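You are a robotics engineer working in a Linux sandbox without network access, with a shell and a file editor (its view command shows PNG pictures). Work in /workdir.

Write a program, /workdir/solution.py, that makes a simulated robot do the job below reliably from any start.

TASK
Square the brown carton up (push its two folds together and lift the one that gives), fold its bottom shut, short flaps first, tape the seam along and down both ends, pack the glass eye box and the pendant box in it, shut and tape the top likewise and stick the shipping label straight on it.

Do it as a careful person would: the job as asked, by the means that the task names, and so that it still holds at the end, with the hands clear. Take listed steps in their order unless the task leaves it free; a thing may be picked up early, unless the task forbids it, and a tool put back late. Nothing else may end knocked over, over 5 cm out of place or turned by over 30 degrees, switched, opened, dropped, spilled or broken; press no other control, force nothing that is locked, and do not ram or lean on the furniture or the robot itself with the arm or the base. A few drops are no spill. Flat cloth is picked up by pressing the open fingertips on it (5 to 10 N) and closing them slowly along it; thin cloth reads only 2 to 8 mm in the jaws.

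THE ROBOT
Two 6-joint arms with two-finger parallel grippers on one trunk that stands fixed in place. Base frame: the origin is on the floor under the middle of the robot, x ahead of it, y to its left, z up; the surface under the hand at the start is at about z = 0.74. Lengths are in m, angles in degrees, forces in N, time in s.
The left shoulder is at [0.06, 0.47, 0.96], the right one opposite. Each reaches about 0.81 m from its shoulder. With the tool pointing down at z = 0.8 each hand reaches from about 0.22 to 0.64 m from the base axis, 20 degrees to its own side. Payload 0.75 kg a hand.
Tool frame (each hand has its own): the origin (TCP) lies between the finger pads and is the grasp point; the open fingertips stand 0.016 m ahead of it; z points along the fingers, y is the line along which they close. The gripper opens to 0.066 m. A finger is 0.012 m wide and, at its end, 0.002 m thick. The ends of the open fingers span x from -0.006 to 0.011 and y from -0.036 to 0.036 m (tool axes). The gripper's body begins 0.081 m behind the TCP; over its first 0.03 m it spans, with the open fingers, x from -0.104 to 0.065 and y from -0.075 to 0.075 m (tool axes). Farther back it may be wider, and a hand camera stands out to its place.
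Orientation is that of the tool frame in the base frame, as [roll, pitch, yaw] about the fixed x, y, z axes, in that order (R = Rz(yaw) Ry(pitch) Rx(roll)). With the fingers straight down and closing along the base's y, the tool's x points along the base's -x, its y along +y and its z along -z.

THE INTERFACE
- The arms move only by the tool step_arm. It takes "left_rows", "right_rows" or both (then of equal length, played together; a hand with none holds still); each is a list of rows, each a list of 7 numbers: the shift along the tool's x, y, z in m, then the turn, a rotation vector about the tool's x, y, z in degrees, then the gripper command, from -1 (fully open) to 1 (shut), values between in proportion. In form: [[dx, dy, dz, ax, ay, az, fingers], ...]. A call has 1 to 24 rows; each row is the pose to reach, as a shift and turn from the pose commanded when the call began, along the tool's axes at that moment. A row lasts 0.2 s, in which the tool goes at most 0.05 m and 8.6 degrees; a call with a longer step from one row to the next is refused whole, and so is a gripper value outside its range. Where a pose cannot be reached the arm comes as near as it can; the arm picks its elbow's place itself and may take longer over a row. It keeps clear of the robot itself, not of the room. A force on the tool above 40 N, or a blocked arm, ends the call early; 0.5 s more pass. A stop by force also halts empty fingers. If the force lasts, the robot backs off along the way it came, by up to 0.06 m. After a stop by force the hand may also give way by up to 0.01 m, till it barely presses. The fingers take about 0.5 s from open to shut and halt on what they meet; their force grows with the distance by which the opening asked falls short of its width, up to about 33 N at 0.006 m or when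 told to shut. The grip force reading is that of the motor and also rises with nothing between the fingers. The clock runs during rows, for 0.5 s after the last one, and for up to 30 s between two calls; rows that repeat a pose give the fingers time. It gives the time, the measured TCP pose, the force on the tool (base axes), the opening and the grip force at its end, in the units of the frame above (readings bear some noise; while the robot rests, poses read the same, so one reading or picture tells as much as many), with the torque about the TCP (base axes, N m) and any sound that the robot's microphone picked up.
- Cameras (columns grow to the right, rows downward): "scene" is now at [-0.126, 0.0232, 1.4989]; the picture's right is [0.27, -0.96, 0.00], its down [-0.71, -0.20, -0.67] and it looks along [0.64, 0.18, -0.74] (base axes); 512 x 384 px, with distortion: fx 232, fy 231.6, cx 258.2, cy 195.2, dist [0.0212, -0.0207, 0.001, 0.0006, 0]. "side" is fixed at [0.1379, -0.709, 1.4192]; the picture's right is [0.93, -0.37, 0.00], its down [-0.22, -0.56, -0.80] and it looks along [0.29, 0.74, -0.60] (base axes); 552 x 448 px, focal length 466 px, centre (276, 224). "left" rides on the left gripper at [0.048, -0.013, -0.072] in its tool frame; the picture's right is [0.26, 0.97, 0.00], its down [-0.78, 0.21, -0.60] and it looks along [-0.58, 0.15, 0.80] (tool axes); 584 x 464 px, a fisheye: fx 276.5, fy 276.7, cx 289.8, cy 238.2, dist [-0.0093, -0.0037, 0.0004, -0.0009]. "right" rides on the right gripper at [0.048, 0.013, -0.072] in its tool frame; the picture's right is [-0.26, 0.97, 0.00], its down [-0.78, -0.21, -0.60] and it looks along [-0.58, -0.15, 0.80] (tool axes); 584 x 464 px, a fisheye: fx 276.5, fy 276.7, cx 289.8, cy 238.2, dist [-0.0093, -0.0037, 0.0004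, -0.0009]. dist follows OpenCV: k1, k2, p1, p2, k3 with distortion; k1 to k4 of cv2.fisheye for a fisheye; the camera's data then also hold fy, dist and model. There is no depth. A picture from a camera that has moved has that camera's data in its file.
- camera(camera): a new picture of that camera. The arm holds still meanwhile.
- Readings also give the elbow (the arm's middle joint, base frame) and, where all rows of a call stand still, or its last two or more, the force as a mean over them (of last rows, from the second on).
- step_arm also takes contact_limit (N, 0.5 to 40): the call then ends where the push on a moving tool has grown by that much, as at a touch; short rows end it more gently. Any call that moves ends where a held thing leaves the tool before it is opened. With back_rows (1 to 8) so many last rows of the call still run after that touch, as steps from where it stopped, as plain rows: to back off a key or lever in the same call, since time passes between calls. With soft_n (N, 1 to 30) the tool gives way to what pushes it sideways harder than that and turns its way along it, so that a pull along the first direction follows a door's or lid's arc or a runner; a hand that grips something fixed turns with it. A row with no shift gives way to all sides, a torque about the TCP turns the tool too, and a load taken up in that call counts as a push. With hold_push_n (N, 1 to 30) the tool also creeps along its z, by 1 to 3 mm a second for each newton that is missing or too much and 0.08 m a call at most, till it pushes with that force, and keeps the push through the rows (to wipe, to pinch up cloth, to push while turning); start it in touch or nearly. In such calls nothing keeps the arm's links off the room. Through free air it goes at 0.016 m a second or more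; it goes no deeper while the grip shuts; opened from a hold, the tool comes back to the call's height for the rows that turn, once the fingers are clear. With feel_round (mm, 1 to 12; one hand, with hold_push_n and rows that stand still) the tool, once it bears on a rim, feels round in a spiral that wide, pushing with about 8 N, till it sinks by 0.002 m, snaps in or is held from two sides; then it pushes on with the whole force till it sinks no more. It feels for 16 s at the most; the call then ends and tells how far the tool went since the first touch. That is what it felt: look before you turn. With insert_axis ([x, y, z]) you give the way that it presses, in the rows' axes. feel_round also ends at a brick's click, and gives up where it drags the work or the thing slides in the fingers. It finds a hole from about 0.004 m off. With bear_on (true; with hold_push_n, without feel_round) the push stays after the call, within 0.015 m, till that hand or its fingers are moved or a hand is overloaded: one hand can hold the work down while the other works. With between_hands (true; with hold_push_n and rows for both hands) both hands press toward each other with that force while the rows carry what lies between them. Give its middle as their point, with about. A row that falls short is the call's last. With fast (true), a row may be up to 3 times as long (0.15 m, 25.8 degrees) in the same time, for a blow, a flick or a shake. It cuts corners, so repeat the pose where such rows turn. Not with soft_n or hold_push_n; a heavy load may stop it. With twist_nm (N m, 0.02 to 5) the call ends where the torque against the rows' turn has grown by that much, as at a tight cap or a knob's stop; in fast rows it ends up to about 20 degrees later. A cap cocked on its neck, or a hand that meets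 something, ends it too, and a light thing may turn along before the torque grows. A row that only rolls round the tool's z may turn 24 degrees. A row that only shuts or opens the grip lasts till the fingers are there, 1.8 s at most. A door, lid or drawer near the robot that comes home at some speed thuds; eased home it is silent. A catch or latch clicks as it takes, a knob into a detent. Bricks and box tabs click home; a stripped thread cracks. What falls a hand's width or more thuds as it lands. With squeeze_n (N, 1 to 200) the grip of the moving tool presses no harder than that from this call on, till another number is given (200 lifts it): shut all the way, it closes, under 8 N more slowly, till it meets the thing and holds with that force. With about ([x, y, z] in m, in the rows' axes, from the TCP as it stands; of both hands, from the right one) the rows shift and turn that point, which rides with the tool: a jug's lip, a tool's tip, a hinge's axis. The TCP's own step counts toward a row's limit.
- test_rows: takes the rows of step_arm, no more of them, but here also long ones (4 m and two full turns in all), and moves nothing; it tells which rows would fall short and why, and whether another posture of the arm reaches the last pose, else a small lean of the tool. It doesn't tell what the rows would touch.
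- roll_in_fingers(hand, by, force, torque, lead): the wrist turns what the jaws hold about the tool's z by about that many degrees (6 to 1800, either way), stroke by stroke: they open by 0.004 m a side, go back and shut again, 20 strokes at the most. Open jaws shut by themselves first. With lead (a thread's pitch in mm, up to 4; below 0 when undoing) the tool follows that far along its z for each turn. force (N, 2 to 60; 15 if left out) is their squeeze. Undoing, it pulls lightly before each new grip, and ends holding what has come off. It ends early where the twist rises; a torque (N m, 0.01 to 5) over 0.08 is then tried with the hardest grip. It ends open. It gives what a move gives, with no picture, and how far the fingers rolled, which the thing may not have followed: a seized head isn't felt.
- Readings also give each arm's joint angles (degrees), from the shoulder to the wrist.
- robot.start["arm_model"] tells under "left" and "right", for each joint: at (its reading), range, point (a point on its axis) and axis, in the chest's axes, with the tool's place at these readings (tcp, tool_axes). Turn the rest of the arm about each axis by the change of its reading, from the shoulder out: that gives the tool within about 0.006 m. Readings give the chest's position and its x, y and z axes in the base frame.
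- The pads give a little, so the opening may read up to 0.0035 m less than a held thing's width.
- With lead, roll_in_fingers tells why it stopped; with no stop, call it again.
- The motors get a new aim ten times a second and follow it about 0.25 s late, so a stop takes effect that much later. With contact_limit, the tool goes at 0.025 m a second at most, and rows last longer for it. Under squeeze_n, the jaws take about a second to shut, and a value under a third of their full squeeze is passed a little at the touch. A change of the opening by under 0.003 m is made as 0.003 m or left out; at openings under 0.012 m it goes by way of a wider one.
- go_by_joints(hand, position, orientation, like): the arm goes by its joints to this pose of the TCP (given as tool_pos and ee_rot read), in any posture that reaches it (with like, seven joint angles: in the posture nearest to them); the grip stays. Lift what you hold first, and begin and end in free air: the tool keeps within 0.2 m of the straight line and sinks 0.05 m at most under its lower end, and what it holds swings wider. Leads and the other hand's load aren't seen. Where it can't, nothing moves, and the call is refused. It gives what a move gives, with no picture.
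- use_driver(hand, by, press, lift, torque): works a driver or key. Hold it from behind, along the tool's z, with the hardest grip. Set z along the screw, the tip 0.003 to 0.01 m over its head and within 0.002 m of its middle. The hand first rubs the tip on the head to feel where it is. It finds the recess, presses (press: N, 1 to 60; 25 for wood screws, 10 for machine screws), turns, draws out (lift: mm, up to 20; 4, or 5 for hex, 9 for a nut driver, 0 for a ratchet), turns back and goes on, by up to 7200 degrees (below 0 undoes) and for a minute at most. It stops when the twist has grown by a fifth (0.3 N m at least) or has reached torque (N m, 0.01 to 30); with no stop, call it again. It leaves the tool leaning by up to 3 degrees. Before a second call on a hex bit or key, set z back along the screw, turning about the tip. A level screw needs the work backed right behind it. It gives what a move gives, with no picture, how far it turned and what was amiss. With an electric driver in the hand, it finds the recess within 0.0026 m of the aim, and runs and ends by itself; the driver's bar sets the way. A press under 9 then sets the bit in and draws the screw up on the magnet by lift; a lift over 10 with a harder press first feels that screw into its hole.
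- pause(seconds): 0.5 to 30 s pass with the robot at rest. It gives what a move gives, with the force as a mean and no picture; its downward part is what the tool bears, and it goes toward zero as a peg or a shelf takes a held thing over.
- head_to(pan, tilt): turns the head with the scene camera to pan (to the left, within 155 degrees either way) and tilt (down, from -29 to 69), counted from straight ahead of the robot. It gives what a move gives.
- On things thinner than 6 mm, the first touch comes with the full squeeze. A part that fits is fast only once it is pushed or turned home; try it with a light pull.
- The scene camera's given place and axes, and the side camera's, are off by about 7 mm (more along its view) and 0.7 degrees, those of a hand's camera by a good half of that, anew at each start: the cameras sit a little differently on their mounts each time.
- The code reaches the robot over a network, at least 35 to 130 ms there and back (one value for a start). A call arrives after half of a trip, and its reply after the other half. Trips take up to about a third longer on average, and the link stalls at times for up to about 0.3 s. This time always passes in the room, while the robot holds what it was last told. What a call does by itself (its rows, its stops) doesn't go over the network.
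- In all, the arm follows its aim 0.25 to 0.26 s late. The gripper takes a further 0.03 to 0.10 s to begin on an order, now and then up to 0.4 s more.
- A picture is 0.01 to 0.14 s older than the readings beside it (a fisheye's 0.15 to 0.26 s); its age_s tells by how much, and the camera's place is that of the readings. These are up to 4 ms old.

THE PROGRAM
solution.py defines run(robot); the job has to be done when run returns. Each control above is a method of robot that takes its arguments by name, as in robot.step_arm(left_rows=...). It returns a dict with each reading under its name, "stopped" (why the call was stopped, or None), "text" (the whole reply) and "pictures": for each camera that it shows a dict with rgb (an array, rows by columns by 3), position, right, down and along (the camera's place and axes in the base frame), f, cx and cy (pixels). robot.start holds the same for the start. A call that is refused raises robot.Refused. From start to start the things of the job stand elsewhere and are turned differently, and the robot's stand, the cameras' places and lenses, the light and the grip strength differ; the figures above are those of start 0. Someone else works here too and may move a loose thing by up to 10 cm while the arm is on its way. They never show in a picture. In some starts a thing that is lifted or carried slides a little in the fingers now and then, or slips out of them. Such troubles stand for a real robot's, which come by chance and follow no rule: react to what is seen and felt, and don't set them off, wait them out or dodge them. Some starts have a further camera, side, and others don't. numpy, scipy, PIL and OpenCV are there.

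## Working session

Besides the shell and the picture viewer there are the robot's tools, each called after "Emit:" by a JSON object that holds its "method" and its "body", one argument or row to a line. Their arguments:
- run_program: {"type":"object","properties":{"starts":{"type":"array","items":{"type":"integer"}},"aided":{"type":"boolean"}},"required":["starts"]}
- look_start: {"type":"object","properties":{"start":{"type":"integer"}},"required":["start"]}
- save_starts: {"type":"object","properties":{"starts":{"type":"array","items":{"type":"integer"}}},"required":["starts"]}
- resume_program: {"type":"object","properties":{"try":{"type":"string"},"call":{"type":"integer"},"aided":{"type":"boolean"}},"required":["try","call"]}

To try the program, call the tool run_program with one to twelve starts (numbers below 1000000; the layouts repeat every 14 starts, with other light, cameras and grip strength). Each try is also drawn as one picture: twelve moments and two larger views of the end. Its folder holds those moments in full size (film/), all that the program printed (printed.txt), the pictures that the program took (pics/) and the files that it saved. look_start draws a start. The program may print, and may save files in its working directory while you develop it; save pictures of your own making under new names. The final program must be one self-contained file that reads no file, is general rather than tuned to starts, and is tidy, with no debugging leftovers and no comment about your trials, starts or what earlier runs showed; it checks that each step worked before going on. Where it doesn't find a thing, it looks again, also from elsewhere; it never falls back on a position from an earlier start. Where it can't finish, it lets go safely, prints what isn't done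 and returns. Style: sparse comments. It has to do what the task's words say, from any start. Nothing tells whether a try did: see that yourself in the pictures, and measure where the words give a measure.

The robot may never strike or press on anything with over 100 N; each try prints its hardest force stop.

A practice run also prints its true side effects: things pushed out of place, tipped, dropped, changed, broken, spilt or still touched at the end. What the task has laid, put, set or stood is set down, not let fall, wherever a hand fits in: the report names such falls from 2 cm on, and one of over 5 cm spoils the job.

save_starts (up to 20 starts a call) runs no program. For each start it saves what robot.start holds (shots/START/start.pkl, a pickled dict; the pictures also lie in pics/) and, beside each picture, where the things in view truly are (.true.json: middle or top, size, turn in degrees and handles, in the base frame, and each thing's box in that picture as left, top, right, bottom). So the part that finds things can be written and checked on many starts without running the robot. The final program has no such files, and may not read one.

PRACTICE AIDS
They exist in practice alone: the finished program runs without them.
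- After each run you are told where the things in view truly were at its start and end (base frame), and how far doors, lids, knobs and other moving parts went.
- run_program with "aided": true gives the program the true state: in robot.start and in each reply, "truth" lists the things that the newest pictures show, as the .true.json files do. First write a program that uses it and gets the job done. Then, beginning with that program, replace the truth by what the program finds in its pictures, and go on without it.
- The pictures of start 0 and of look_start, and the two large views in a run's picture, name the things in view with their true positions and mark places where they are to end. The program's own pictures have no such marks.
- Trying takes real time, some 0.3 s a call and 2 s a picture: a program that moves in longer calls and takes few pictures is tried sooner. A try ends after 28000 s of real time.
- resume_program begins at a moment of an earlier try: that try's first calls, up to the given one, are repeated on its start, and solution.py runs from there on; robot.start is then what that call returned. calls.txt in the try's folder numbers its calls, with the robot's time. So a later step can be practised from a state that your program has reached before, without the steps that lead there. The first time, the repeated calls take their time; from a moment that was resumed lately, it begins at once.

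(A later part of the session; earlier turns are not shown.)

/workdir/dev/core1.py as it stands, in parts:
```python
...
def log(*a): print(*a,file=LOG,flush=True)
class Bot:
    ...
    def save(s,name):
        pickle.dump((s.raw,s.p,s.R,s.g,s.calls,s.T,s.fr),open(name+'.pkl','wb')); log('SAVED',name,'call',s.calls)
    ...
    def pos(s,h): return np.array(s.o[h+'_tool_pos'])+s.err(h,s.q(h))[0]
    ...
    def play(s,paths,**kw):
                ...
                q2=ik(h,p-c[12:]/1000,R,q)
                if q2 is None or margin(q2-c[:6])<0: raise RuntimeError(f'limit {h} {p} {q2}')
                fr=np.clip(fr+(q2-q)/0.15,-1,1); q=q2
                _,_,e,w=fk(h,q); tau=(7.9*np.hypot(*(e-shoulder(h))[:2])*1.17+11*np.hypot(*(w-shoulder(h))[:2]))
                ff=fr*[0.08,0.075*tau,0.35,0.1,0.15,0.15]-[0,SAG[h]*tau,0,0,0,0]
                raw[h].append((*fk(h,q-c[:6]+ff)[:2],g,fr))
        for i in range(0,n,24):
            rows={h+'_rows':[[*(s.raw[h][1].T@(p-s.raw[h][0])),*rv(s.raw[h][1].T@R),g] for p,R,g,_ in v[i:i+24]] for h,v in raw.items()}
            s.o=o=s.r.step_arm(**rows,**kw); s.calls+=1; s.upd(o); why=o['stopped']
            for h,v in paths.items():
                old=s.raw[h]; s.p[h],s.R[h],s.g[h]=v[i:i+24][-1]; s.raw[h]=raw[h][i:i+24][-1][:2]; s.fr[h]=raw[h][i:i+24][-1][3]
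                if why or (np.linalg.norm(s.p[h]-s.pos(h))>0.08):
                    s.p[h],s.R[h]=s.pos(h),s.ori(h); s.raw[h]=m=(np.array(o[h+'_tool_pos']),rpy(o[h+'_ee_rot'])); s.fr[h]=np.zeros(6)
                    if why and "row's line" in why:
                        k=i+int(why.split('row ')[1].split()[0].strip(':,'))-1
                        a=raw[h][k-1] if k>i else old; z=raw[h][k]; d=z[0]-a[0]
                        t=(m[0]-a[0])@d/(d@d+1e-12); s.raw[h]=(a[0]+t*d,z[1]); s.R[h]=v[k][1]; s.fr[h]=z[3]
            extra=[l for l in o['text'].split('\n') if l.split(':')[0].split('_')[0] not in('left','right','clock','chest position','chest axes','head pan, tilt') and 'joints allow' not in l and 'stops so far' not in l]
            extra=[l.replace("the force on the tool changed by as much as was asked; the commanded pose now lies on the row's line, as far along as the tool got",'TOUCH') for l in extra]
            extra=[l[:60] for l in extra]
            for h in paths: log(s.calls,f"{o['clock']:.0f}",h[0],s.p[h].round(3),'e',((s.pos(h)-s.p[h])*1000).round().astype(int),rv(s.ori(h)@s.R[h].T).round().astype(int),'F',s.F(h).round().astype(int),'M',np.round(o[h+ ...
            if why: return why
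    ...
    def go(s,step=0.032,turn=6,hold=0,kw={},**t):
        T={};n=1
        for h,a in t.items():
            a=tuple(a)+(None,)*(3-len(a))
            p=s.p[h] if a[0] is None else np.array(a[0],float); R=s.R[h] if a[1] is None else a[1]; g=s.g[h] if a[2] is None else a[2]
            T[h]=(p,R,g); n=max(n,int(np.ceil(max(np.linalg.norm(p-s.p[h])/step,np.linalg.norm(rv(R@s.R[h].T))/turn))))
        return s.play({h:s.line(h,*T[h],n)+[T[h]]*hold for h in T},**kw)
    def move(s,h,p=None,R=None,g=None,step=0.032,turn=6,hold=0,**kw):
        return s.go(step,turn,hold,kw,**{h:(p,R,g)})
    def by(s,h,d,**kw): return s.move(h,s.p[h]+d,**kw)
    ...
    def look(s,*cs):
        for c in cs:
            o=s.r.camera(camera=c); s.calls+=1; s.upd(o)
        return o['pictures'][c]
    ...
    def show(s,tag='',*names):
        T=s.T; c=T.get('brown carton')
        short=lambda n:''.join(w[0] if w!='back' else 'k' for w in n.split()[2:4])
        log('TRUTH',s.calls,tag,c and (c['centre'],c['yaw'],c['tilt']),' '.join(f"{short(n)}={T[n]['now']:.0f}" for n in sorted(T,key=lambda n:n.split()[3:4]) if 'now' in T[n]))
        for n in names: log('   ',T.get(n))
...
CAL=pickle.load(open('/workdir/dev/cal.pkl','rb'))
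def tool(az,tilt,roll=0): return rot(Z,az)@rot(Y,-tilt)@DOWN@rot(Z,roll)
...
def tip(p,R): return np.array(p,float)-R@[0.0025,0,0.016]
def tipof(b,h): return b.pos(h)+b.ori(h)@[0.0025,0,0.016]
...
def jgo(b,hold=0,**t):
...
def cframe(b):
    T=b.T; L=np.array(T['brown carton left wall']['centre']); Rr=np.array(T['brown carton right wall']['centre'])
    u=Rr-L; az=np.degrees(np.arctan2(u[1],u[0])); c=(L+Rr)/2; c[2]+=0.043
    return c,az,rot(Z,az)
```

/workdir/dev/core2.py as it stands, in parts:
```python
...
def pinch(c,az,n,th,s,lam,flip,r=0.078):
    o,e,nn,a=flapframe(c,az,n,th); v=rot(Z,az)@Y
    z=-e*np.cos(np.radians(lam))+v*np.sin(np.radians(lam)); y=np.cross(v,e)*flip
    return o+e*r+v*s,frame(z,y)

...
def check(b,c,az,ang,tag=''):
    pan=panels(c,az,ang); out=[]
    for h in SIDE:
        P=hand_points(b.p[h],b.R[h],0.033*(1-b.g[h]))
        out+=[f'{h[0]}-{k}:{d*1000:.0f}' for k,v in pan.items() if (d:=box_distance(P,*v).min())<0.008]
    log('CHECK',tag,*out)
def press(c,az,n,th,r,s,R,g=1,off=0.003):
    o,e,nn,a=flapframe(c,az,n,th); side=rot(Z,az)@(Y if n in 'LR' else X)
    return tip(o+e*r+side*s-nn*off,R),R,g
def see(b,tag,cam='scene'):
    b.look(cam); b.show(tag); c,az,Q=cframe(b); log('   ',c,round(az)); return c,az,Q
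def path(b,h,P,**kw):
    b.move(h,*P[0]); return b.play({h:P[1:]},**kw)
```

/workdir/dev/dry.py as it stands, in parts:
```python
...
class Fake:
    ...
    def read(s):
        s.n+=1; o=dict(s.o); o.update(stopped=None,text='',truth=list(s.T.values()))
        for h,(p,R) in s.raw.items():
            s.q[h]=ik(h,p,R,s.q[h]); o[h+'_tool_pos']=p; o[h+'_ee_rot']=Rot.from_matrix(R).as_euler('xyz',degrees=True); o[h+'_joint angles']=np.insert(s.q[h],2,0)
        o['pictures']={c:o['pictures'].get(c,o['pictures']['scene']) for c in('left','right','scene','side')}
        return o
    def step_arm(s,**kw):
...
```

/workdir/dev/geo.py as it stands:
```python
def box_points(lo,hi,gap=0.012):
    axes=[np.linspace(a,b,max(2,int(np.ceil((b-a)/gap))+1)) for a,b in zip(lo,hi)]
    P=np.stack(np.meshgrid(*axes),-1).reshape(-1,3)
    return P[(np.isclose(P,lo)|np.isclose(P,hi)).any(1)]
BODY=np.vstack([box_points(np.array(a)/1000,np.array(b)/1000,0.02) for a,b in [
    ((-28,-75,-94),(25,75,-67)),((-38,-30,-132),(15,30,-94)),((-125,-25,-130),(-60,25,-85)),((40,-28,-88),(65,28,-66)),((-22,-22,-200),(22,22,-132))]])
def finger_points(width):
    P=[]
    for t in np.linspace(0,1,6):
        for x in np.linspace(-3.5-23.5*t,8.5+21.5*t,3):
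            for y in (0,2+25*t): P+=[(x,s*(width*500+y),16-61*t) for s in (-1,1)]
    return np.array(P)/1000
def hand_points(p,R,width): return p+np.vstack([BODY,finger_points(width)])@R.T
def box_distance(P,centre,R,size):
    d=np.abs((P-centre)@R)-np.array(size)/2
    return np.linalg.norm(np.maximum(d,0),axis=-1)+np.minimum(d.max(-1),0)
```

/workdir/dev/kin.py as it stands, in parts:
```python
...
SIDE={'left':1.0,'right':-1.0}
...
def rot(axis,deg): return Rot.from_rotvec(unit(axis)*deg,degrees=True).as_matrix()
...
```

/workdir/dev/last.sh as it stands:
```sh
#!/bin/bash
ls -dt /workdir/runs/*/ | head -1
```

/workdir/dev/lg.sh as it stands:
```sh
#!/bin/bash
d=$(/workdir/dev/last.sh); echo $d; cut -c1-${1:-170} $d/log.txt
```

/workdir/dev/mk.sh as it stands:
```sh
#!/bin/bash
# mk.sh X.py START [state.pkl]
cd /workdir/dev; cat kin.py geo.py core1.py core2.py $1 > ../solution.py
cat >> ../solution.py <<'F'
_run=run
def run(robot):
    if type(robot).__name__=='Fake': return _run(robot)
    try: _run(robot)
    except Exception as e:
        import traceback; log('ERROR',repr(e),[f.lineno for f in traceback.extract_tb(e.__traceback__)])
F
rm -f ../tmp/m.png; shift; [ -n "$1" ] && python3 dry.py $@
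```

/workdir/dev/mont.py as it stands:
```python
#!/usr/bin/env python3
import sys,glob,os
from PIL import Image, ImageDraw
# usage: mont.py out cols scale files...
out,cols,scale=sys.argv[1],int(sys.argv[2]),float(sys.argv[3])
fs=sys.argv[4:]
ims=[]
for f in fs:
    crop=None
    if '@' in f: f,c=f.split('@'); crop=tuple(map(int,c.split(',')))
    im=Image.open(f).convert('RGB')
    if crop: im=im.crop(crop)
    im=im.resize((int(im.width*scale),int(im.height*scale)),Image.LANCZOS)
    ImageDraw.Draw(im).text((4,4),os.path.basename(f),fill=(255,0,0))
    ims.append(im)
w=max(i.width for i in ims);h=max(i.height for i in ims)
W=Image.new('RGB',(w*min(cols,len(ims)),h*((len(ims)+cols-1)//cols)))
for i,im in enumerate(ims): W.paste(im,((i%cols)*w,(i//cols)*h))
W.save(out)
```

Emit:
{"method": "resume_program", "body": {
  "try": "029_start1",
  "call": 99,
  "aided": true
}}

```text
start 1: the program ran to its end; ended at 280 s after 23 calls; force stops 0; side effects: carton back bottom is still touched; picture: runs/032_start1/film.png
truly, at the start (base frame, m): brown carton middle [0.39, -0.009, 0.742], turned -88.0 degrees; glass eye box middle [0.313, 0.257, 0.765], turned 107.0 degrees; brown carton inside top [0.352, -0.01, 0.836], turned -88.0 degrees; pendant box middle [0.423, 0.271, 0.76], turned -88.0 degrees; shipping label middle [0.579, 0.175, 0.815], turned -74.0 degrees; brown carton left bottom flap middle [0.303, 0.001, 0.749], turned to 0.0 degrees (shut 90.0, open 0.0); brown carton front bottom flap middle [0.299, -0.012, 0.742], turned to 0.0 degrees (shut 90.0, open 0.0); brown carton left wall middle [0.389, 0.004, 0.749], turned to 2.0 degrees (shut 90.0, open 0.0); brown carton back bottom flap middle [0.306, -0.197, 0.752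], turned to 0.0 degrees (shut 90.0, open 0.0); brown carton back wall middle [0.396, -0.193, 0.752], turned to 178.0 degrees (shut 90.0, open 0.0); brown carton left top flap middle [0.475, 0.007, 0.749], turned to 0.0 degrees (shut 90.0, open 0.0); brown carton front top flap middle [0.48, -0.005, 0.742], turned to 0.0 degrees (shut 90.0, open 0.0); brown carton back top flap middle [0.486, -0.19, 0.752], turned to 0.0 degrees (shut 90.0, open 0.0); label feeder middle [0.604, 0.182, 0.777], turned -74.0 degrees
truly, at the end (base frame, m): brown carton middle [0.38, -0.096, 0.876], turned -45.0 degrees; glass eye box middle [0.313, 0.257, 0.765], turned 107.0 degrees; brown carton inside top [0.447, -0.03, 0.914], turned -45.0 degrees; pendant box middle [0.423, 0.271, 0.76], turned -88.0 degrees; shipping label middle [0.579, 0.175, 0.815], turned -74.0 degrees; brown carton back bottom flap middle [0.486, -0.001, 0.919], turned to 90.3 degrees (shut 90.0, open 0.0); brown carton right bottom flap middle [0.493, -0.074, 0.916], turned to 90.0 degrees (shut 90.0, open 0.0); brown carton left bottom flap middle [0.406, 0.009, 0.916], turned to 90.0 degrees (shut 90.0, open 0.0); brown carton left wall middle [0.374, 0.044, 0.876], turned to 87.9 degrees (shut 90.0, open 0.0); brown carton back wall middle [0.519, 0.032, 0.876], turned to 92.1 degrees (shut 90.0, open 0.0); brown carton right wall middle [0.525, -0.108, 0.876], turned to 87.9 degrees (shut 90.0, open 0.0); brown carton front bottom flap middle [0.381, -0.095, 0.967], turned to 1.4 degrees (shut 90.0, open 0.0); brown carton left top flap middle [0.375, 0.044, 0.79], turned to 0.6 degrees (shut 90.0, open 0.0); brown carton right top flap middle [0.525, -0.108, 0.79], turned to 0.0 degrees (shut 90.0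, open 0.0); brown carton back top flap middle [0.518, 0.031, 0.786], turned to 1.0 degrees (shut 90.0, open 0.0); brown carton front top flap middle [0.381, -0.096, 0.786], turned to 0.4 degrees (shut 90.0, open 0.0)
truly, parts that move: brown carton left bottom flap turns from 90 (shut) to 0 (open) degrees: 0 at the start, 0 to 90 on the way, 90 at the end; brown carton front bottom flap turns from 90 (shut) to 0 (open) degrees: 0 at the start, 0 to 8 on the way, 1.4 at the end; brown carton left wall turns from 90 (shut) to 0 (open) degrees: 2 at the start, 2 to 88 on the way, 87.9 at the end; brown carton back bottom flap turns from 90 (shut) to 0 (open) degrees: 0 at the start, 0 to 90.3 on the way, 90.3 at the end; brown carton back wall turns from 90 (shut) to 0 (open) degrees: 178 at the start, 92 to 178 on the way, 92.1 at the end; brown carton left top flap turns from 90 (shut) to 0 (open) degrees: 0 at the start, 0 to 0.6 on the way, 0.6 at the end; brown carton front top flap turns from 90 (shut) to 0 (open) degrees: 0 at the start, -2.6 to 0.4 on the way, 0.4 at the end; brown carton back top flap turns from 90 (shut) to 0 (open) degrees: 0 at the start, 0 to 4.7 on the way, 1 at the end
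```

```bash
cd /workdir && dev/lg.sh 130
```

```text
/workdir/runs/032_start1/
100 255 r [ 0.45  -0.096  0.947] e [ 0 -1 -3] [0 0 0] F [ 1  1 -1] M [ 0.1 -0.1 -0. ] w 33.1
101 257 r [ 0.47  -0.118  1.007] e [ 0 -1  2] [0 0 0] F [-5 -3 -1] M [ 0.1 -0.1  0. ] w 0.0
TRUTH 102 off ([0.386, -0.105, 0.876], -45.0, 90) lb=90 fb=2 kb=89 rb=90 lt=1 ft=0 kt=3 rt=0 lw=88 kw=92 rw=88
    [ 0.456  -0.0405  0.919 ] -46
103 258 r [ 0.487 -0.045  0.975] e [-2  0 -1] [0 0 0] F [-4 -5 -2] M [0.  0.  0.1] w 0.0
104 260 r [ 0.487 -0.045  0.928] e [ 0  2 12] [ 1 -1  0] F [4 5 9] M [-0.1  0.1  0. ] w 0.0
105 260 l [0.416 0.037 0.961] e [ 2  9 -7] [1 1 0] F [ 0  0 -2] M [-0.  -0.  -0.1] w 0.0
TRUTH 106 pressed ([0.388, -0.103, 0.876], -45.0, 90) lb=90 fb=2 kb=90 rb=90 lt=1 ft=-1 kt=4 rt=0 lw=88 kw=92 rw=88
    [ 0.457 -0.039  0.919] -45
107 262 r [ 0.473 -0.031  0.928] e [ 9 -7 13] [ 1 -1 -1] F [ 0 -4  5] M [-0.  0.  0.] w 0.0
TRUTH 108 drag ([0.384, -0.099, 0.876], -45.0, 90) lb=90 fb=2 kb=90 rb=90 lt=1 ft=-1 kt=3 rt=0 lw=88 kw=92 rw=88
    [ 0.4525 -0.0345  0.919 ] -45
109 264 r [ 0.459 -0.016  0.928] e [ 16 -12  13] [ 0 -2 -2] F [-2 -6  7] M [-0. -0.  0.] w 0.0
TRUTH 110 drag ([0.377, -0.09, 0.876], -45.0, 90) lb=90 fb=2 kb=90 rb=90 lt=1 ft=-1 kt=2 rt=0 lw=88 kw=92 rw=88
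    [ 0.4455 -0.0255  0.919 ] -45
TRUTH 112 wait ([0.377, -0.09, 0.876], -45.0, 90) lb=90 fb=2 kb=90 rb=90 lt=1 ft=-1 kt=2 rt=0 lw=88 kw=92 rw=88
    [ 0.4455 -0.0255  0.919 ] -45
113 270 r [ 0.487 -0.045  0.928] e [-12  15  12] [ 1 -1  1] F [-1  2  7] M [ 0. -0. -0.] w 0.0
TRUTH 114 fast ([0.376, -0.091, 0.876], -45.0, 90) lb=90 fb=2 kb=90 rb=90 lt=1 ft=0 kt=1 rt=0 lw=88 kw=92 rw=88
    [ 0.4445 -0.027   0.919 ] -45
115 271 l [0.42  0.04  0.962] e [ 1  7 -1] [0 1 0] F [-3  4 -1] M [-0.  -0.1 -0. ] w 0.0
116 272 l [0.42  0.04  0.923] e [ 6  4 15] [-1 -1  0] F [ 1 -2 10] M [0. 0. 0.] w 0.0
TRUTH 117 both ([0.381, -0.096, 0.876], -45.0, 90) lb=90 fb=1 kb=90 rb=90 lt=1 ft=0 kt=1 rt=0 lw=88 kw=92 rw=88
    [ 0.45  -0.032  0.919] -45
118 274 l [0.399 0.061 0.923] e [ 6  3 15] [-1  0  0] F [ 2 -3  8] M [0. 0. 0.] w 0.0
TRUTH 119 ldrag ([0.38, -0.096, 0.876], -45.0, 90) lb=90 fb=1 kb=90 rb=90 lt=1 ft=0 kt=1 rt=0 lw=88 kw=92 rw=88
    [ 0.45  -0.032  0.919] -45
TRUTH 121 wait ([0.38, -0.096, 0.876], -45.0, 90) lb=90 fb=1 kb=90 rb=90 lt=1 ft=0 kt=1 rt=0 lw=88 kw=92 rw=88
    [ 0.4495 -0.032   0.919 ] -45
122 280 l [0.399 0.061 0.923] e [ 6  3 15] [-1 -1  0] F [ 1 -2  9] M [0. 0. 0.] w 0.0
```

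```bash
cd /workdir
python3 - <<'E'
s=open('/workdir/dev/core1.py').read()
s=s.replace("""            for h in paths: log(s.calls,f"{o['clock']:.0f}",h[0],""","""            for h in SIDE:
              if h in paths or np.linalg.norm(s.pos(h)-before[h])>0.003: log(s.calls,f"{o['clock']:.0f}",h[0] if h in paths else '('+h[0],""").replace("            s.o=o=s.r.step_arm(","            before={h:s.pos(h) for h in SIDE}; s.o=o=s.r.step_arm(").replace("'M',np.round(o[h+'_moment'],1),","")
open('/workdir/dev/core1.py','w').write(s)
E
cat > dev/e14.py <<'E'
def run(robot):
    b=Bot(robot,CAL[1],'/workdir/runs/029_start1/K.pkl'); c,az,Q=cframe(b)
    b.move('right',b.p['right']+Q@[0.035,0,0.03]); R=Q@tool(90,6)
    b.move('right',tip(c+Q@[0.035,0.045,0.03],R),R); b.move('right',tip(c+Q@[0.035,0.045,-0.007],R),R,step=0.01); b.by('left',Q@[-0.04,0,0.11]); c,az,Q=see(b,'pressed')
    RF=lambda t:Q@rot(X,15*(90-t)/90)@tool(0,42)
    b.move('left',*press(c,az,'F',0,0.125,-0.07,RF(0),off=0.035))
    path(b,'left',[press(c,az,'F',t,0.068,-0.07,RF(t)) for t in np.linspace(-25,30,7)]); b.look('scene'); b.show(30)
    path(b,'left',[press(c,az,'F',t,0.068,-0.07,RF(t)) for t in np.linspace(38,60,4)]); b.look('scene'); b.show(60)
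    path(b,'left',[press(c,az,'F',t,0.068,-0.07,RF(t)) for t in np.linspace(68,94,4)]); c,az,Q=see(b,'F90')
    P=[]; p0=Q.T@(b.p['left']+b.R['left']@[0.0025,0,0.016]-c); log(p0)
    for t in np.linspace(0,1,8):
        R=Q@rot(X,8*np.sin(np.pi*t)**0.5)@tool(0,42); w=0.066*t
        P.append((tip(c+Q@[p0[0],p0[1]+(-0.033-p0[1])*t,-0.008],R)+R[:,1]*np.sign(R[:,1]@Q[:,1])*w/2,R,1-2*t))
    path(b,'left',P+[P[-1]]*2); b.by('right',Q@[0.03,-0.06,0.1]); see(b,'held'); b.look('left'); b.save('held')
E
dev/mk.sh e14.py 1 029_start1/K.pkl
```

```text
100 0 r [ 0.454 -0.1    0.957] e [ 1  0 10] [ 1 -1  0] F [0 0 0] w 66.1 
DRY FAIL RuntimeError('limit right [ 0.4912 -0.0561  0.9625] None') [253, 240] <FrameSummary file <string>, line 88 in play>
```

```bash
cd /workdir
python3 - <<'E'
s=open('/workdir/dev/core2.py').read()
s=s.replace("v=rot(Z,az)@Y\n","v=rot(Z,az)@(Y if n in 'LR' else X)\n")
open('/workdir/dev/core2.py','w').write(s)
E
cat > dev/e15.py <<'E'
def run(robot):
    b=Bot(robot,CAL[1],'/workdir/runs/025_start1/down.pkl'); c,az,Q=cframe(b); c[2]=0.919
    d=np.array([0.395,-0.085,0.919])-c; b.go(step=0.01,**{h:(b.p[h]+d+Z*0.004,) for h in SIDE}); b.go(**{h:(b.p[h]-Z*0.004,) for h in SIDE})
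    b.move('right',*pinch(c+d,az,'R',-28,0.05,-18,-1),-0.7,hold=2); b.by('right',-0.05*b.R['right'][:,2]); c,az,Q=see(b,'placed')
    def bend(h,n,t0,t1,t2,s,lam,flip):
        p,R=pinch(c,az,n,t0,s,lam,flip); jgo(b,**{h:(p-0.06*R[:,2],R,-0.7)}); b.move(h,p); b.move(h,g=1,hold=3)
        b.play({h:[(*pinch(c,az,n,t,s,lam,flip),1) for t in [*np.linspace(t0,t1,14),*np.linspace(t1,t2,7)]]}); b.move(h,g=-0.7,hold=2); b.by(h,-0.065*b.R[h][:,2])
    bend('right','F',0,-75,-37,0.03,-30,1); c,az,Q=see(b,'Fout')
    b.by('right',[0.04,-0.06,0.03]); bend('right','R',-21,48,22,0.04,35,-1); c,az,Q=see(b,'pre'); V=-0.045
    Rr=lambda t:Q@rot(Y,20*(95-t)/75)@tool(90,8+12*(95-t)/75)
    b.move('right',*press(c,az,'R',22,0.13,V,Rr(20),g=-0.7,off=0.04))
    path(b,'right',[press(c,az,'R',t,0.07,V,Rr(t)) for t in np.linspace(0,95,14)]); c,az,Q=see(b,'R90'); check(b,c,az,dict(L=-42,R=93,F=-35,K=0))
    b.move('left',*pinch(c,az,'L',-25,0.05,-18,-1),-0.6,hold=2); b.by('left',-0.05*b.R['left'][:,2]+[0,0.02,0]); c,az,Q=see(b,'Lfree')
    Rl=Q@tool(0,48); b.move('left',*press(c,az,'L',-21,0.13,V,Rl,off=0.03))
    path(b,'left',[press(c,az,'L',t,0.075-0.025*max(0,t/95),V,Rl) for t in np.linspace(-42,95,18)]); c,az,Q=see(b,'L90'); check(b,c,az,dict(L=93,R=93,F=-35,K=0))
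    b.save('short'); P=[]; p0=Q.T@(tipof(b,'right')-c); log(p0)
    for t in np.linspace(0,1,8):
        R=Q@rot(Y,7*np.sin(np.pi*t)**0.5)@tool(90,8); w=0.066*t
        P.append((tip(c+Q@[0.036,V,-0.008],R)-R[:,1]*np.sign(R[:,1]@Q[:,0])*w/2,R,1-2*t))
    path(b,'right',P+[P[-1]]*2)
    b.by('left',Q@[-0.06,0,0.11]); c,az,Q=see(b,'straddle')
    RK=lambda t:Q@rot(X,-15*(90-t)/90)@tool(0,45)
    b.move('left',*press(c,az,'K',0,0.125,-0.07,RK(0),off=0.035))
    path(b,'left',[press(c,az,'K',t,0.068,-0.07,RK(t)) for t in np.linspace(-25,93,18)]); c,az,Q=see(b,'K90'); b.save('K')
    R=Q@tool(90,3); b.by('right',Q@[0.04,0,0.03])
    b.move('right',tip(c+Q@[0.04,0.05,0.025],R),R); b.move('right',tip(c+Q@[0.04,0.05,-0.007],R),R,step=0.01); b.by('left',Q@[-0.04,0,0.11]); c,az,Q=see(b,'pressed')
    RF=lambda t:Q@rot(X,15*(90-t)/90)@tool(0,42)
    b.move('left',*press(c,az,'F',-35,0.13,-0.07,RF(0),off=0.035))
    path(b,'left',[press(c,az,'F',t,0.07,-0.07,RF(max(t,0))) for t in np.linspace(-60,94,22)]); c,az,Q=see(b,'F90'); b.save('F')
    P=[]
    for t in np.linspace(0,1,8):
        R=Q@rot(X,8*np.sin(np.pi*t)**0.5)@tool(0,42); w=0.066*t
        P.append((tip(c+Q@[-0.07,-0.025-0.008*t,-0.008],R)+R[:,1]*np.sign(R[:,1]@Q[:,1])*w/2,R,1-2*t))
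    path(b,'left',P+[P[-1]]*2); b.by('right',Q@[0.06,-0.04,0.07]); see(b,'held'); b.save('held')
E
dev/mk.sh e15.py 1 025_start1/down.pkl; grep CHECK tmp/dry/log.txt
```

```text
    [ 0.374 -0.068  0.921] -88
101 both hands 7 6 [ -4. -15.  16.] [ 2. 22.  4.]
102 both hands 5 0 [-18. -32. -21.] [  7.  75. -67.]
DRY FAIL RuntimeError('limit left [0.5031 0.0164 1.0586] None') [273, 259] <FrameSummary file <string>, line 88 in play>
CHECK  l-L:-1 r-R:-2
CHECK  l-L:-1 r-R:-2
```

```bash
cd /workdir && python3 - <<'E'
s=open('/workdir/dev/core2.py').read()
s=s.replace("b.look(cam); b.show(tag); c,az,Q=cframe(b);","b.look(cam); b.show(tag); c,az,Q=cframe(b)\n    if type(b.r).__name__=='Fake' and hasattr(b,'want'): c,az=b.want; Q=rot(Z,az)\n   ")
open('/workdir/dev/core2.py','w').write(s)
s=open('/workdir/dev/e15.py').read()
s=s.replace("    d=np.array([0.395","    b.want=(np.array([0.395,-0.085,0.919]),-88); d=np.array([0.395")
s=s.replace("b.by('left',Q@[-0.06,0,0.11]); c,az,Q=see(b,'straddle')","b.by('left',Q@[-0.04,0,0.03]); b.by('left',Q@[-0.04,0,0.04]); c,az,Q=see(b,'straddle')")
s=s.replace("RK=lambda t:Q@rot(X,-15*(90-t)/90)@tool(0,45)","RK=lambda t:Q@rot(X,-8*(90-t)/90)@tool(0,45+8*(90-t)/90)")
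s=s.replace("press(c,az,'K',0,0.125,-0.07,RK(0),off=0.035)","press(c,az,'K',-25,0.068,-0.135,RK(0))")
s=s.replace("b.by('left',Q@[-0.04,0,0.11]); c,az,Q=see(b,'pressed')","b.by('left',Q@[-0.065,0,0.06]); c,az,Q=see(b,'pressed')")
s=s.replace("press(c,az,'F',-35,0.13,-0.07,RF(0),off=0.035)","press(c,az,'F',-60,0.07,-0.135,RF(0))")
open('/workdir/dev/e15.py','w').write(s)
E
dev/mk.sh e15.py 1 025_start1/down.pkl; grep CHECK tmp/dry/log.txt
```

```text
101 both hands 6 6 [ -4. -15.  16.] [ 2. 22.  4.]
dry ok
CHECK  l-L:-1 r-R:-2
CHECK  l-L:-1 r-R:-2
```

Emit:
{"method": "resume_program", "body": {
  "try": "025_start1",
  "call": 68,
  "aided": true
}}

```text
start 1: the program ran to its end; ended at 272 s after 41 calls; force stops 0; side effects: carton back bottom is still touched; picture: runs/033_start1/film.png
truly, at the start (base frame, m): brown carton middle [0.39, -0.009, 0.742], turned -88.0 degrees; glass eye box middle [0.313, 0.257, 0.765], turned 107.0 degrees; brown carton inside top [0.352, -0.01, 0.836], turned -88.0 degrees; pendant box middle [0.423, 0.271, 0.76], turned -88.0 degrees; shipping label middle [0.579, 0.175, 0.815], turned -74.0 degrees; brown carton left bottom flap middle [0.303, 0.001, 0.749], turned to 0.0 degrees (shut 90.0, open 0.0); brown carton front bottom flap middle [0.299, -0.012, 0.742], turned to 0.0 degrees (shut 90.0, open 0.0); brown carton left wall middle [0.389, 0.004, 0.749], turned to 2.0 degrees (shut 90.0, open 0.0); brown carton back bottom flap middle [0.306, -0.197, 0.752], turned to 0.0 degrees (shut 90.0, open 0.0); brown carton back wall middle [0.396, -0.193, 0.752], turned to 178.0 degrees (shut 90.0, open 0.0); brown carton left top flap middle [0.475, 0.007, 0.749], turned to 0.0 degrees (shut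 90.0, open 0.0); brown carton front top flap middle [0.48, -0.005, 0.742], turned to 0.0 degrees (shut 90.0, open 0.0); brown carton back top flap middle [0.486, -0.19, 0.752], turned to 0.0 degrees (shut 90.0, open 0.0); label feeder middle [0.604, 0.182, 0.777], turned -74.0 degrees
truly, at the end (base frame, m): brown carton middle [0.316, -0.044, 0.876], turned -78.0 degrees; glass eye box middle [0.313, 0.257, 0.765], turned 107.0 degrees; brown carton inside top [0.408, -0.024, 0.914], turned -78.0 degrees; pendant box middle [0.423, 0.271, 0.76], turned -88.0 degrees; shipping label middle [0.579, 0.175, 0.815], turned -74.0 degrees; brown carton left bottom flap middle [0.396, 0.036, 0.916], turned to 89.8 degrees (shut 90.0, open 0.0); brown carton right bottom flap middle [0.419, -0.082, 0.916], turned to 89.8 degrees (shut 90.0, open 0.0); brown carton left wall middle [0.386, 0.082, 0.876], turned to 91.0 degrees (shut 90.0, open 0.0); brown carton back bottom flap middle [0.454, -0.011, 0.92], turned to 90.0 degrees (shut 90.0, open 0.0); brown carton right wall middle [0.43, -0.127, 0.876], turned to 91.0 degrees (shut 90.0, open 0.0); brown carton front bottom flap middle [0.286, -0.05, 0.955], turned to -40.6 degrees (shut 90.0, open 0.0); brown carton back wall middle [0.5, -0.002, 0.876], turned to 89.0 degrees (shut 90.0, open 0.0); brown carton left top flap middle [0.386, 0.082, 0.79], turned to 0.2 degrees (shut 90.0, open 0.0); brown carton right top flap middle [0.43, -0.128, 0.79], turned to -1.1 degrees (shut 90.0, open 0.0); brown carton back top flap middle [0.501, -0.001, 0.786], turned to -0.9 degrees (shut 90.0, open 0.0); brown carton front top flap middle [0.319, -0.043, 0.786], turned to 3.4 degrees (shut 90.0, open 0.0)
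truly, parts that move: brown carton left bottom flap turns from 90 (shut) to 0 (open) degrees: 0 at the start, -41.3 to 92.7 on the way, 89.8 at the end; brown carton front bottom flap turns from 90 (shut) to 0 (open) degrees: 0 at the start, -77.4 to 0.4 on the way, -40.6 at the end; brown carton left wall turns from 90 (shut) to 0 (open) degrees: 2 at the start, 2 to 129.1 on the way, 91 at the end; brown carton back bottom flap turns from 90 (shut) to 0 (open) degrees: 0 at the start, -8.4 to 90 on the way, 90 at the end; brown carton back wall turns from 90 (shut) to 0 (open) degrees: 178 at the start, 50.9 to 178 on the way, 89 at the end; brown carton left top flap turns from 90 (shut) to 0 (open) degrees: 0 at the start, 0 to 0.7 on the way, 0.2 at the end; brown carton front top flap turns from 90 (shut) to 0 (open) degrees: 0 at the start, -0.2 to 10.4 on the way, 3.4 at the end; brown carton back top flap turns from 90 (shut) to 0 (open) degrees: 0 at the start, -2.2 to 2.6 on the way, -0.9 at the end
```

```bash
cd /workdir && dev/lg.sh 110 | grep -E "TRUTH|^ |SAVED|ERROR|stop|F \[.*[0-9][0-9].*\] w"; d=$(dev/last.sh); python3 dev/mont.py tmp/m.png 4 1.1 $(for f in $d/pics/*scene.png; do echo $f@180,110,460,310; done | tail -8)
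```

```text
TRUTH 73 placed ([0.311, -0.085, 0.879], -85.0, 90) lb=-40 fb=0 kb=-0 rb=-22 lt=1 ft=0 kt=3 rt=0 lw=88 kw=92 r
    [ 0.4055 -0.0805  0.922 ] -85
75 214 r [ 0.315 -0.119  1.   ] e [ 5 -6 12] [ 2  0 -3] F [ 0 -1 13] w 57.4
TRUTH 80 Fout ([0.305, -0.105, 0.891], -94.0, 85) lb=-31 fb=-55 kb=-0 rb=13 lt=0 ft=8 kt=-1 rt=-1 lw=102 kw=78
    [ 0.3985 -0.0915  0.939 ] -94
TRUTH 88 pre ([0.324, -0.093, 0.899], -83.0, 88) lb=-25 fb=-41 kb=-0 rb=29 lt=0 ft=3 kt=-1 rt=-1 lw=89 kw=91 r
    [ 0.418  -0.083   0.9455] -83
91 246 r [ 0.378 -0.125  0.955] e [ 20 -25   8] [ 0 -1 -3] F [ -2 -12   9] w 0.0
TRUTH 92 R90 ([0.333, -0.085, 0.883], -79.0, 90) lb=-39 fb=-41 kb=-8 rb=65 lt=0 ft=2 kt=-0 rt=-1 lw=84 kw=96 r
    [ 0.4275 -0.0755  0.9255] -79
TRUTH 95 Lfree ([0.319, -0.05, 0.876], -82.0, 90) lb=-22 fb=-41 kb=-2 rb=49 lt=0 ft=2 kt=0 rt=-1 lw=87 kw=93 r
    [ 0.4135 -0.0425  0.919 ] -82
98 258 l [0.36  0.018 0.926] e [ 7  2 12] [-1  0  1] F [ 2 -1 10] w 0.0
TRUTH 99 L90 ([0.319, -0.05, 0.876], -82.0, 90) lb=84 fb=-41 kb=-2 rb=49 lt=0 ft=2 kt=0 rt=-1 lw=86 kw=94 rw=8
    [ 0.4125 -0.042   0.919 ] -82
SAVED short call 99
TRUTH 104 straddle ([0.321, -0.042, 0.876], -80.0, 90) lb=89 fb=-41 kb=-1 rb=97 lt=0 ft=1 kt=0 rt=-1 lw=90 kw=
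    [ 0.4145 -0.026   0.919 ] -80
TRUTH 108 K90 ([0.316, -0.041, 0.876], -78.0, 90) lb=90 fb=-41 kb=90 rb=97 lt=0 ft=3 kt=-0 rt=-1 lw=90 kw=90 r
    [ 0.409  -0.0215  0.919 ] -78
SAVED K call 108
ERROR RuntimeError('limit right [ 0.4678 -0.05    0.9601] None') [276, 264, 121, 119, 88]
```

View /workdir/tmp/m.png

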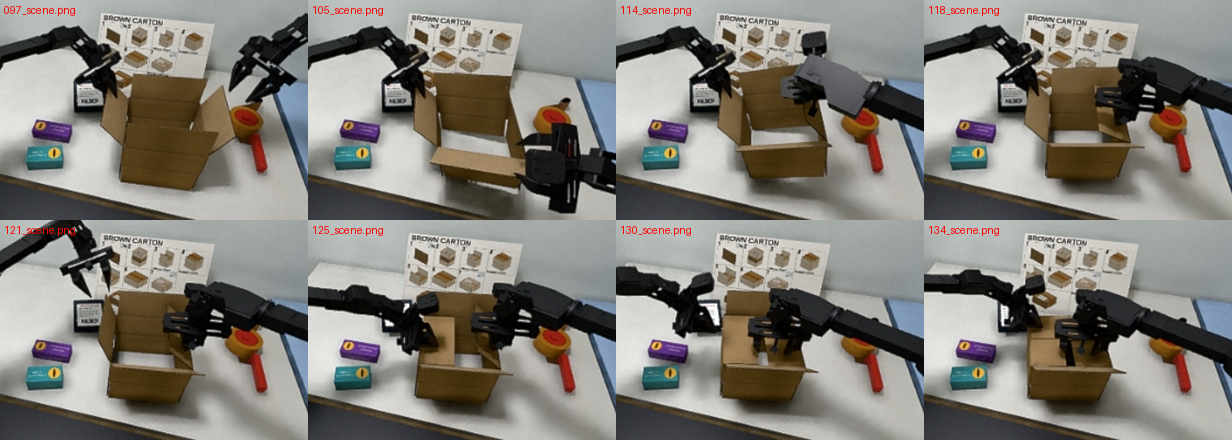

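```bash
cd /workdir
cat > dev/e16.py <<'E'
def run(robot):
    b=Bot(robot,CAL[1],'/workdir/runs/025_start1/down.pkl'); c,az,Q=cframe(b); c[2]=0.919
    b.want=(np.array([0.39,-0.085,0.919]),-88)
    def both(c,az,tl,tr,g,gl=(0.03,0),gr=(0.04,36)):
        return dict(left=(*pinch(c,az,'L',tl,*gl,-1),g),right=(*pinch(c,az,'R',tr,*gr,-1),g))
    b.go(hold=2,**both(c,az,-30,-30,-0.5,(0.05,-18),(0.05,-18))); b.go(**both(c,az,-22,-22,-0.5)); b.go(hold=4,**both(c,az,-22,-22,1))
    c,az=b.want; b.go(step=0.01,**both(c+Z*0.004,az,-28,-22,1)); b.go(**both(c-Z*0.002,az,-30,-22,1)); Q=rot(Z,az)
    b.play({'right':[both(c,az,-30,t,1)['right'] for t in [*np.linspace(-22,46,14),*np.linspace(46,22,6)]]}); b.move('right',g=-0.6,hold=2); b.by('right',-0.06*b.R['right'][:,2]); c,az,Q=see(b,'pre'); V=-0.016
    Rr=lambda t:Q@rot(Y,15*(95-t)/75)@tool(90,1+12*(95-t)/75)
    b.move('right',*press(c,az,'R',22,0.13,V,Rr(20),g=-0.6,off=0.04))
    path(b,'right',[press(c,az,'R',t,0.07,V,Rr(t)) for t in np.linspace(0,95,14)]); c,az,Q=see(b,'R90')
    b.move('left',*pinch(c,az,'L',-21,0.03,0,-1),-0.6,hold=2); b.by('left',-0.05*b.R['left'][:,2]+[0,0.02,0]); c,az,Q=see(b,'Lfree')
    Rl=Q@tool(0,48); b.move('left',*press(c,az,'L',-21,0.13,V,Rl,off=0.03))
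    path(b,'left',[press(c,az,'L',t,0.075-0.025*max(0,t/95),V+0.008,Rl) for t in np.linspace(-42,95,18)]); c,az,Q=see(b,'L90')
    b.save('short'); P=[]; p0=Q.T@(tipof(b,'right')-c); log(p0)
    for t in np.linspace(0,1,8):
        R=Q@rot(Y,7*np.sin(np.pi*t)**0.5)@tool(90,1+11*t); w=0.066*t
        P.append((tip(c+Q@[0.036,V,-0.008],R)-R[:,1]*np.sign(R[:,1]@Q[:,0])*w/2,R,1-2*t))
    path(b,'right',P+[P[-1]]*2)
    b.by('left',Q@[-0.04,0,0.03]); b.by('left',Q@[-0.04,0,0.04]); c,az,Q=see(b,'straddle')
    RK=lambda t:Q@rot(X,-8*(90-t)/90)@tool(0,45+8*(90-t)/90)
    b.move('left',*press(c,az,'K',-25,0.068,-0.135,RK(0)))
    path(b,'left',[press(c,az,'K',t,0.065,-0.075,RK(t)) for t in np.linspace(-25,93,18)]); c,az,Q=see(b,'K90'); b.save('K')
    R=Q@tool(90,3); b.by('right',Q@[0.04,0,0.03])
    b.move('right',tip(c+Q@[0.04,0.05,0.025],R),R); b.move('right',tip(c+Q@[0.04,0.05,-0.007],R),R,step=0.01); b.by('left',Q@[-0.065,0,0.06]); c,az,Q=see(b,'pressed')
    RF=lambda t:Q@rot(X,15*(90-t)/90)@tool(0,42)
    b.move('left',*press(c,az,'F',-25,0.07,-0.135,RF(0)))
    path(b,'left',[press(c,az,'F',t,0.07,-0.07,RF(max(t,0))) for t in np.linspace(-25,94,18)]); c,az,Q=see(b,'F90'); b.save('F')
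    P=[]
    for t in np.linspace(0,1,8):
        R=Q@rot(X,8*np.sin(np.pi*t)**0.5)@tool(0,42); w=0.066*t
        P.append((tip(c+Q@[-0.07,-0.025-0.008*t,-0.008],R)+R[:,1]*np.sign(R[:,1]@Q[:,1])*w/2,R,1-2*t))
    path(b,'left',P+[P[-1]]*2); b.by('right',Q@[0.06,-0.04,0.07]); see(b,'held'); b.save('held')
E
dev/mk.sh e16.py 1 025_start1/down.pkl
```

```text
90 both hands 7 6 [ -4. -15.  16.] [-8. 22.  4.]
dry ok
```

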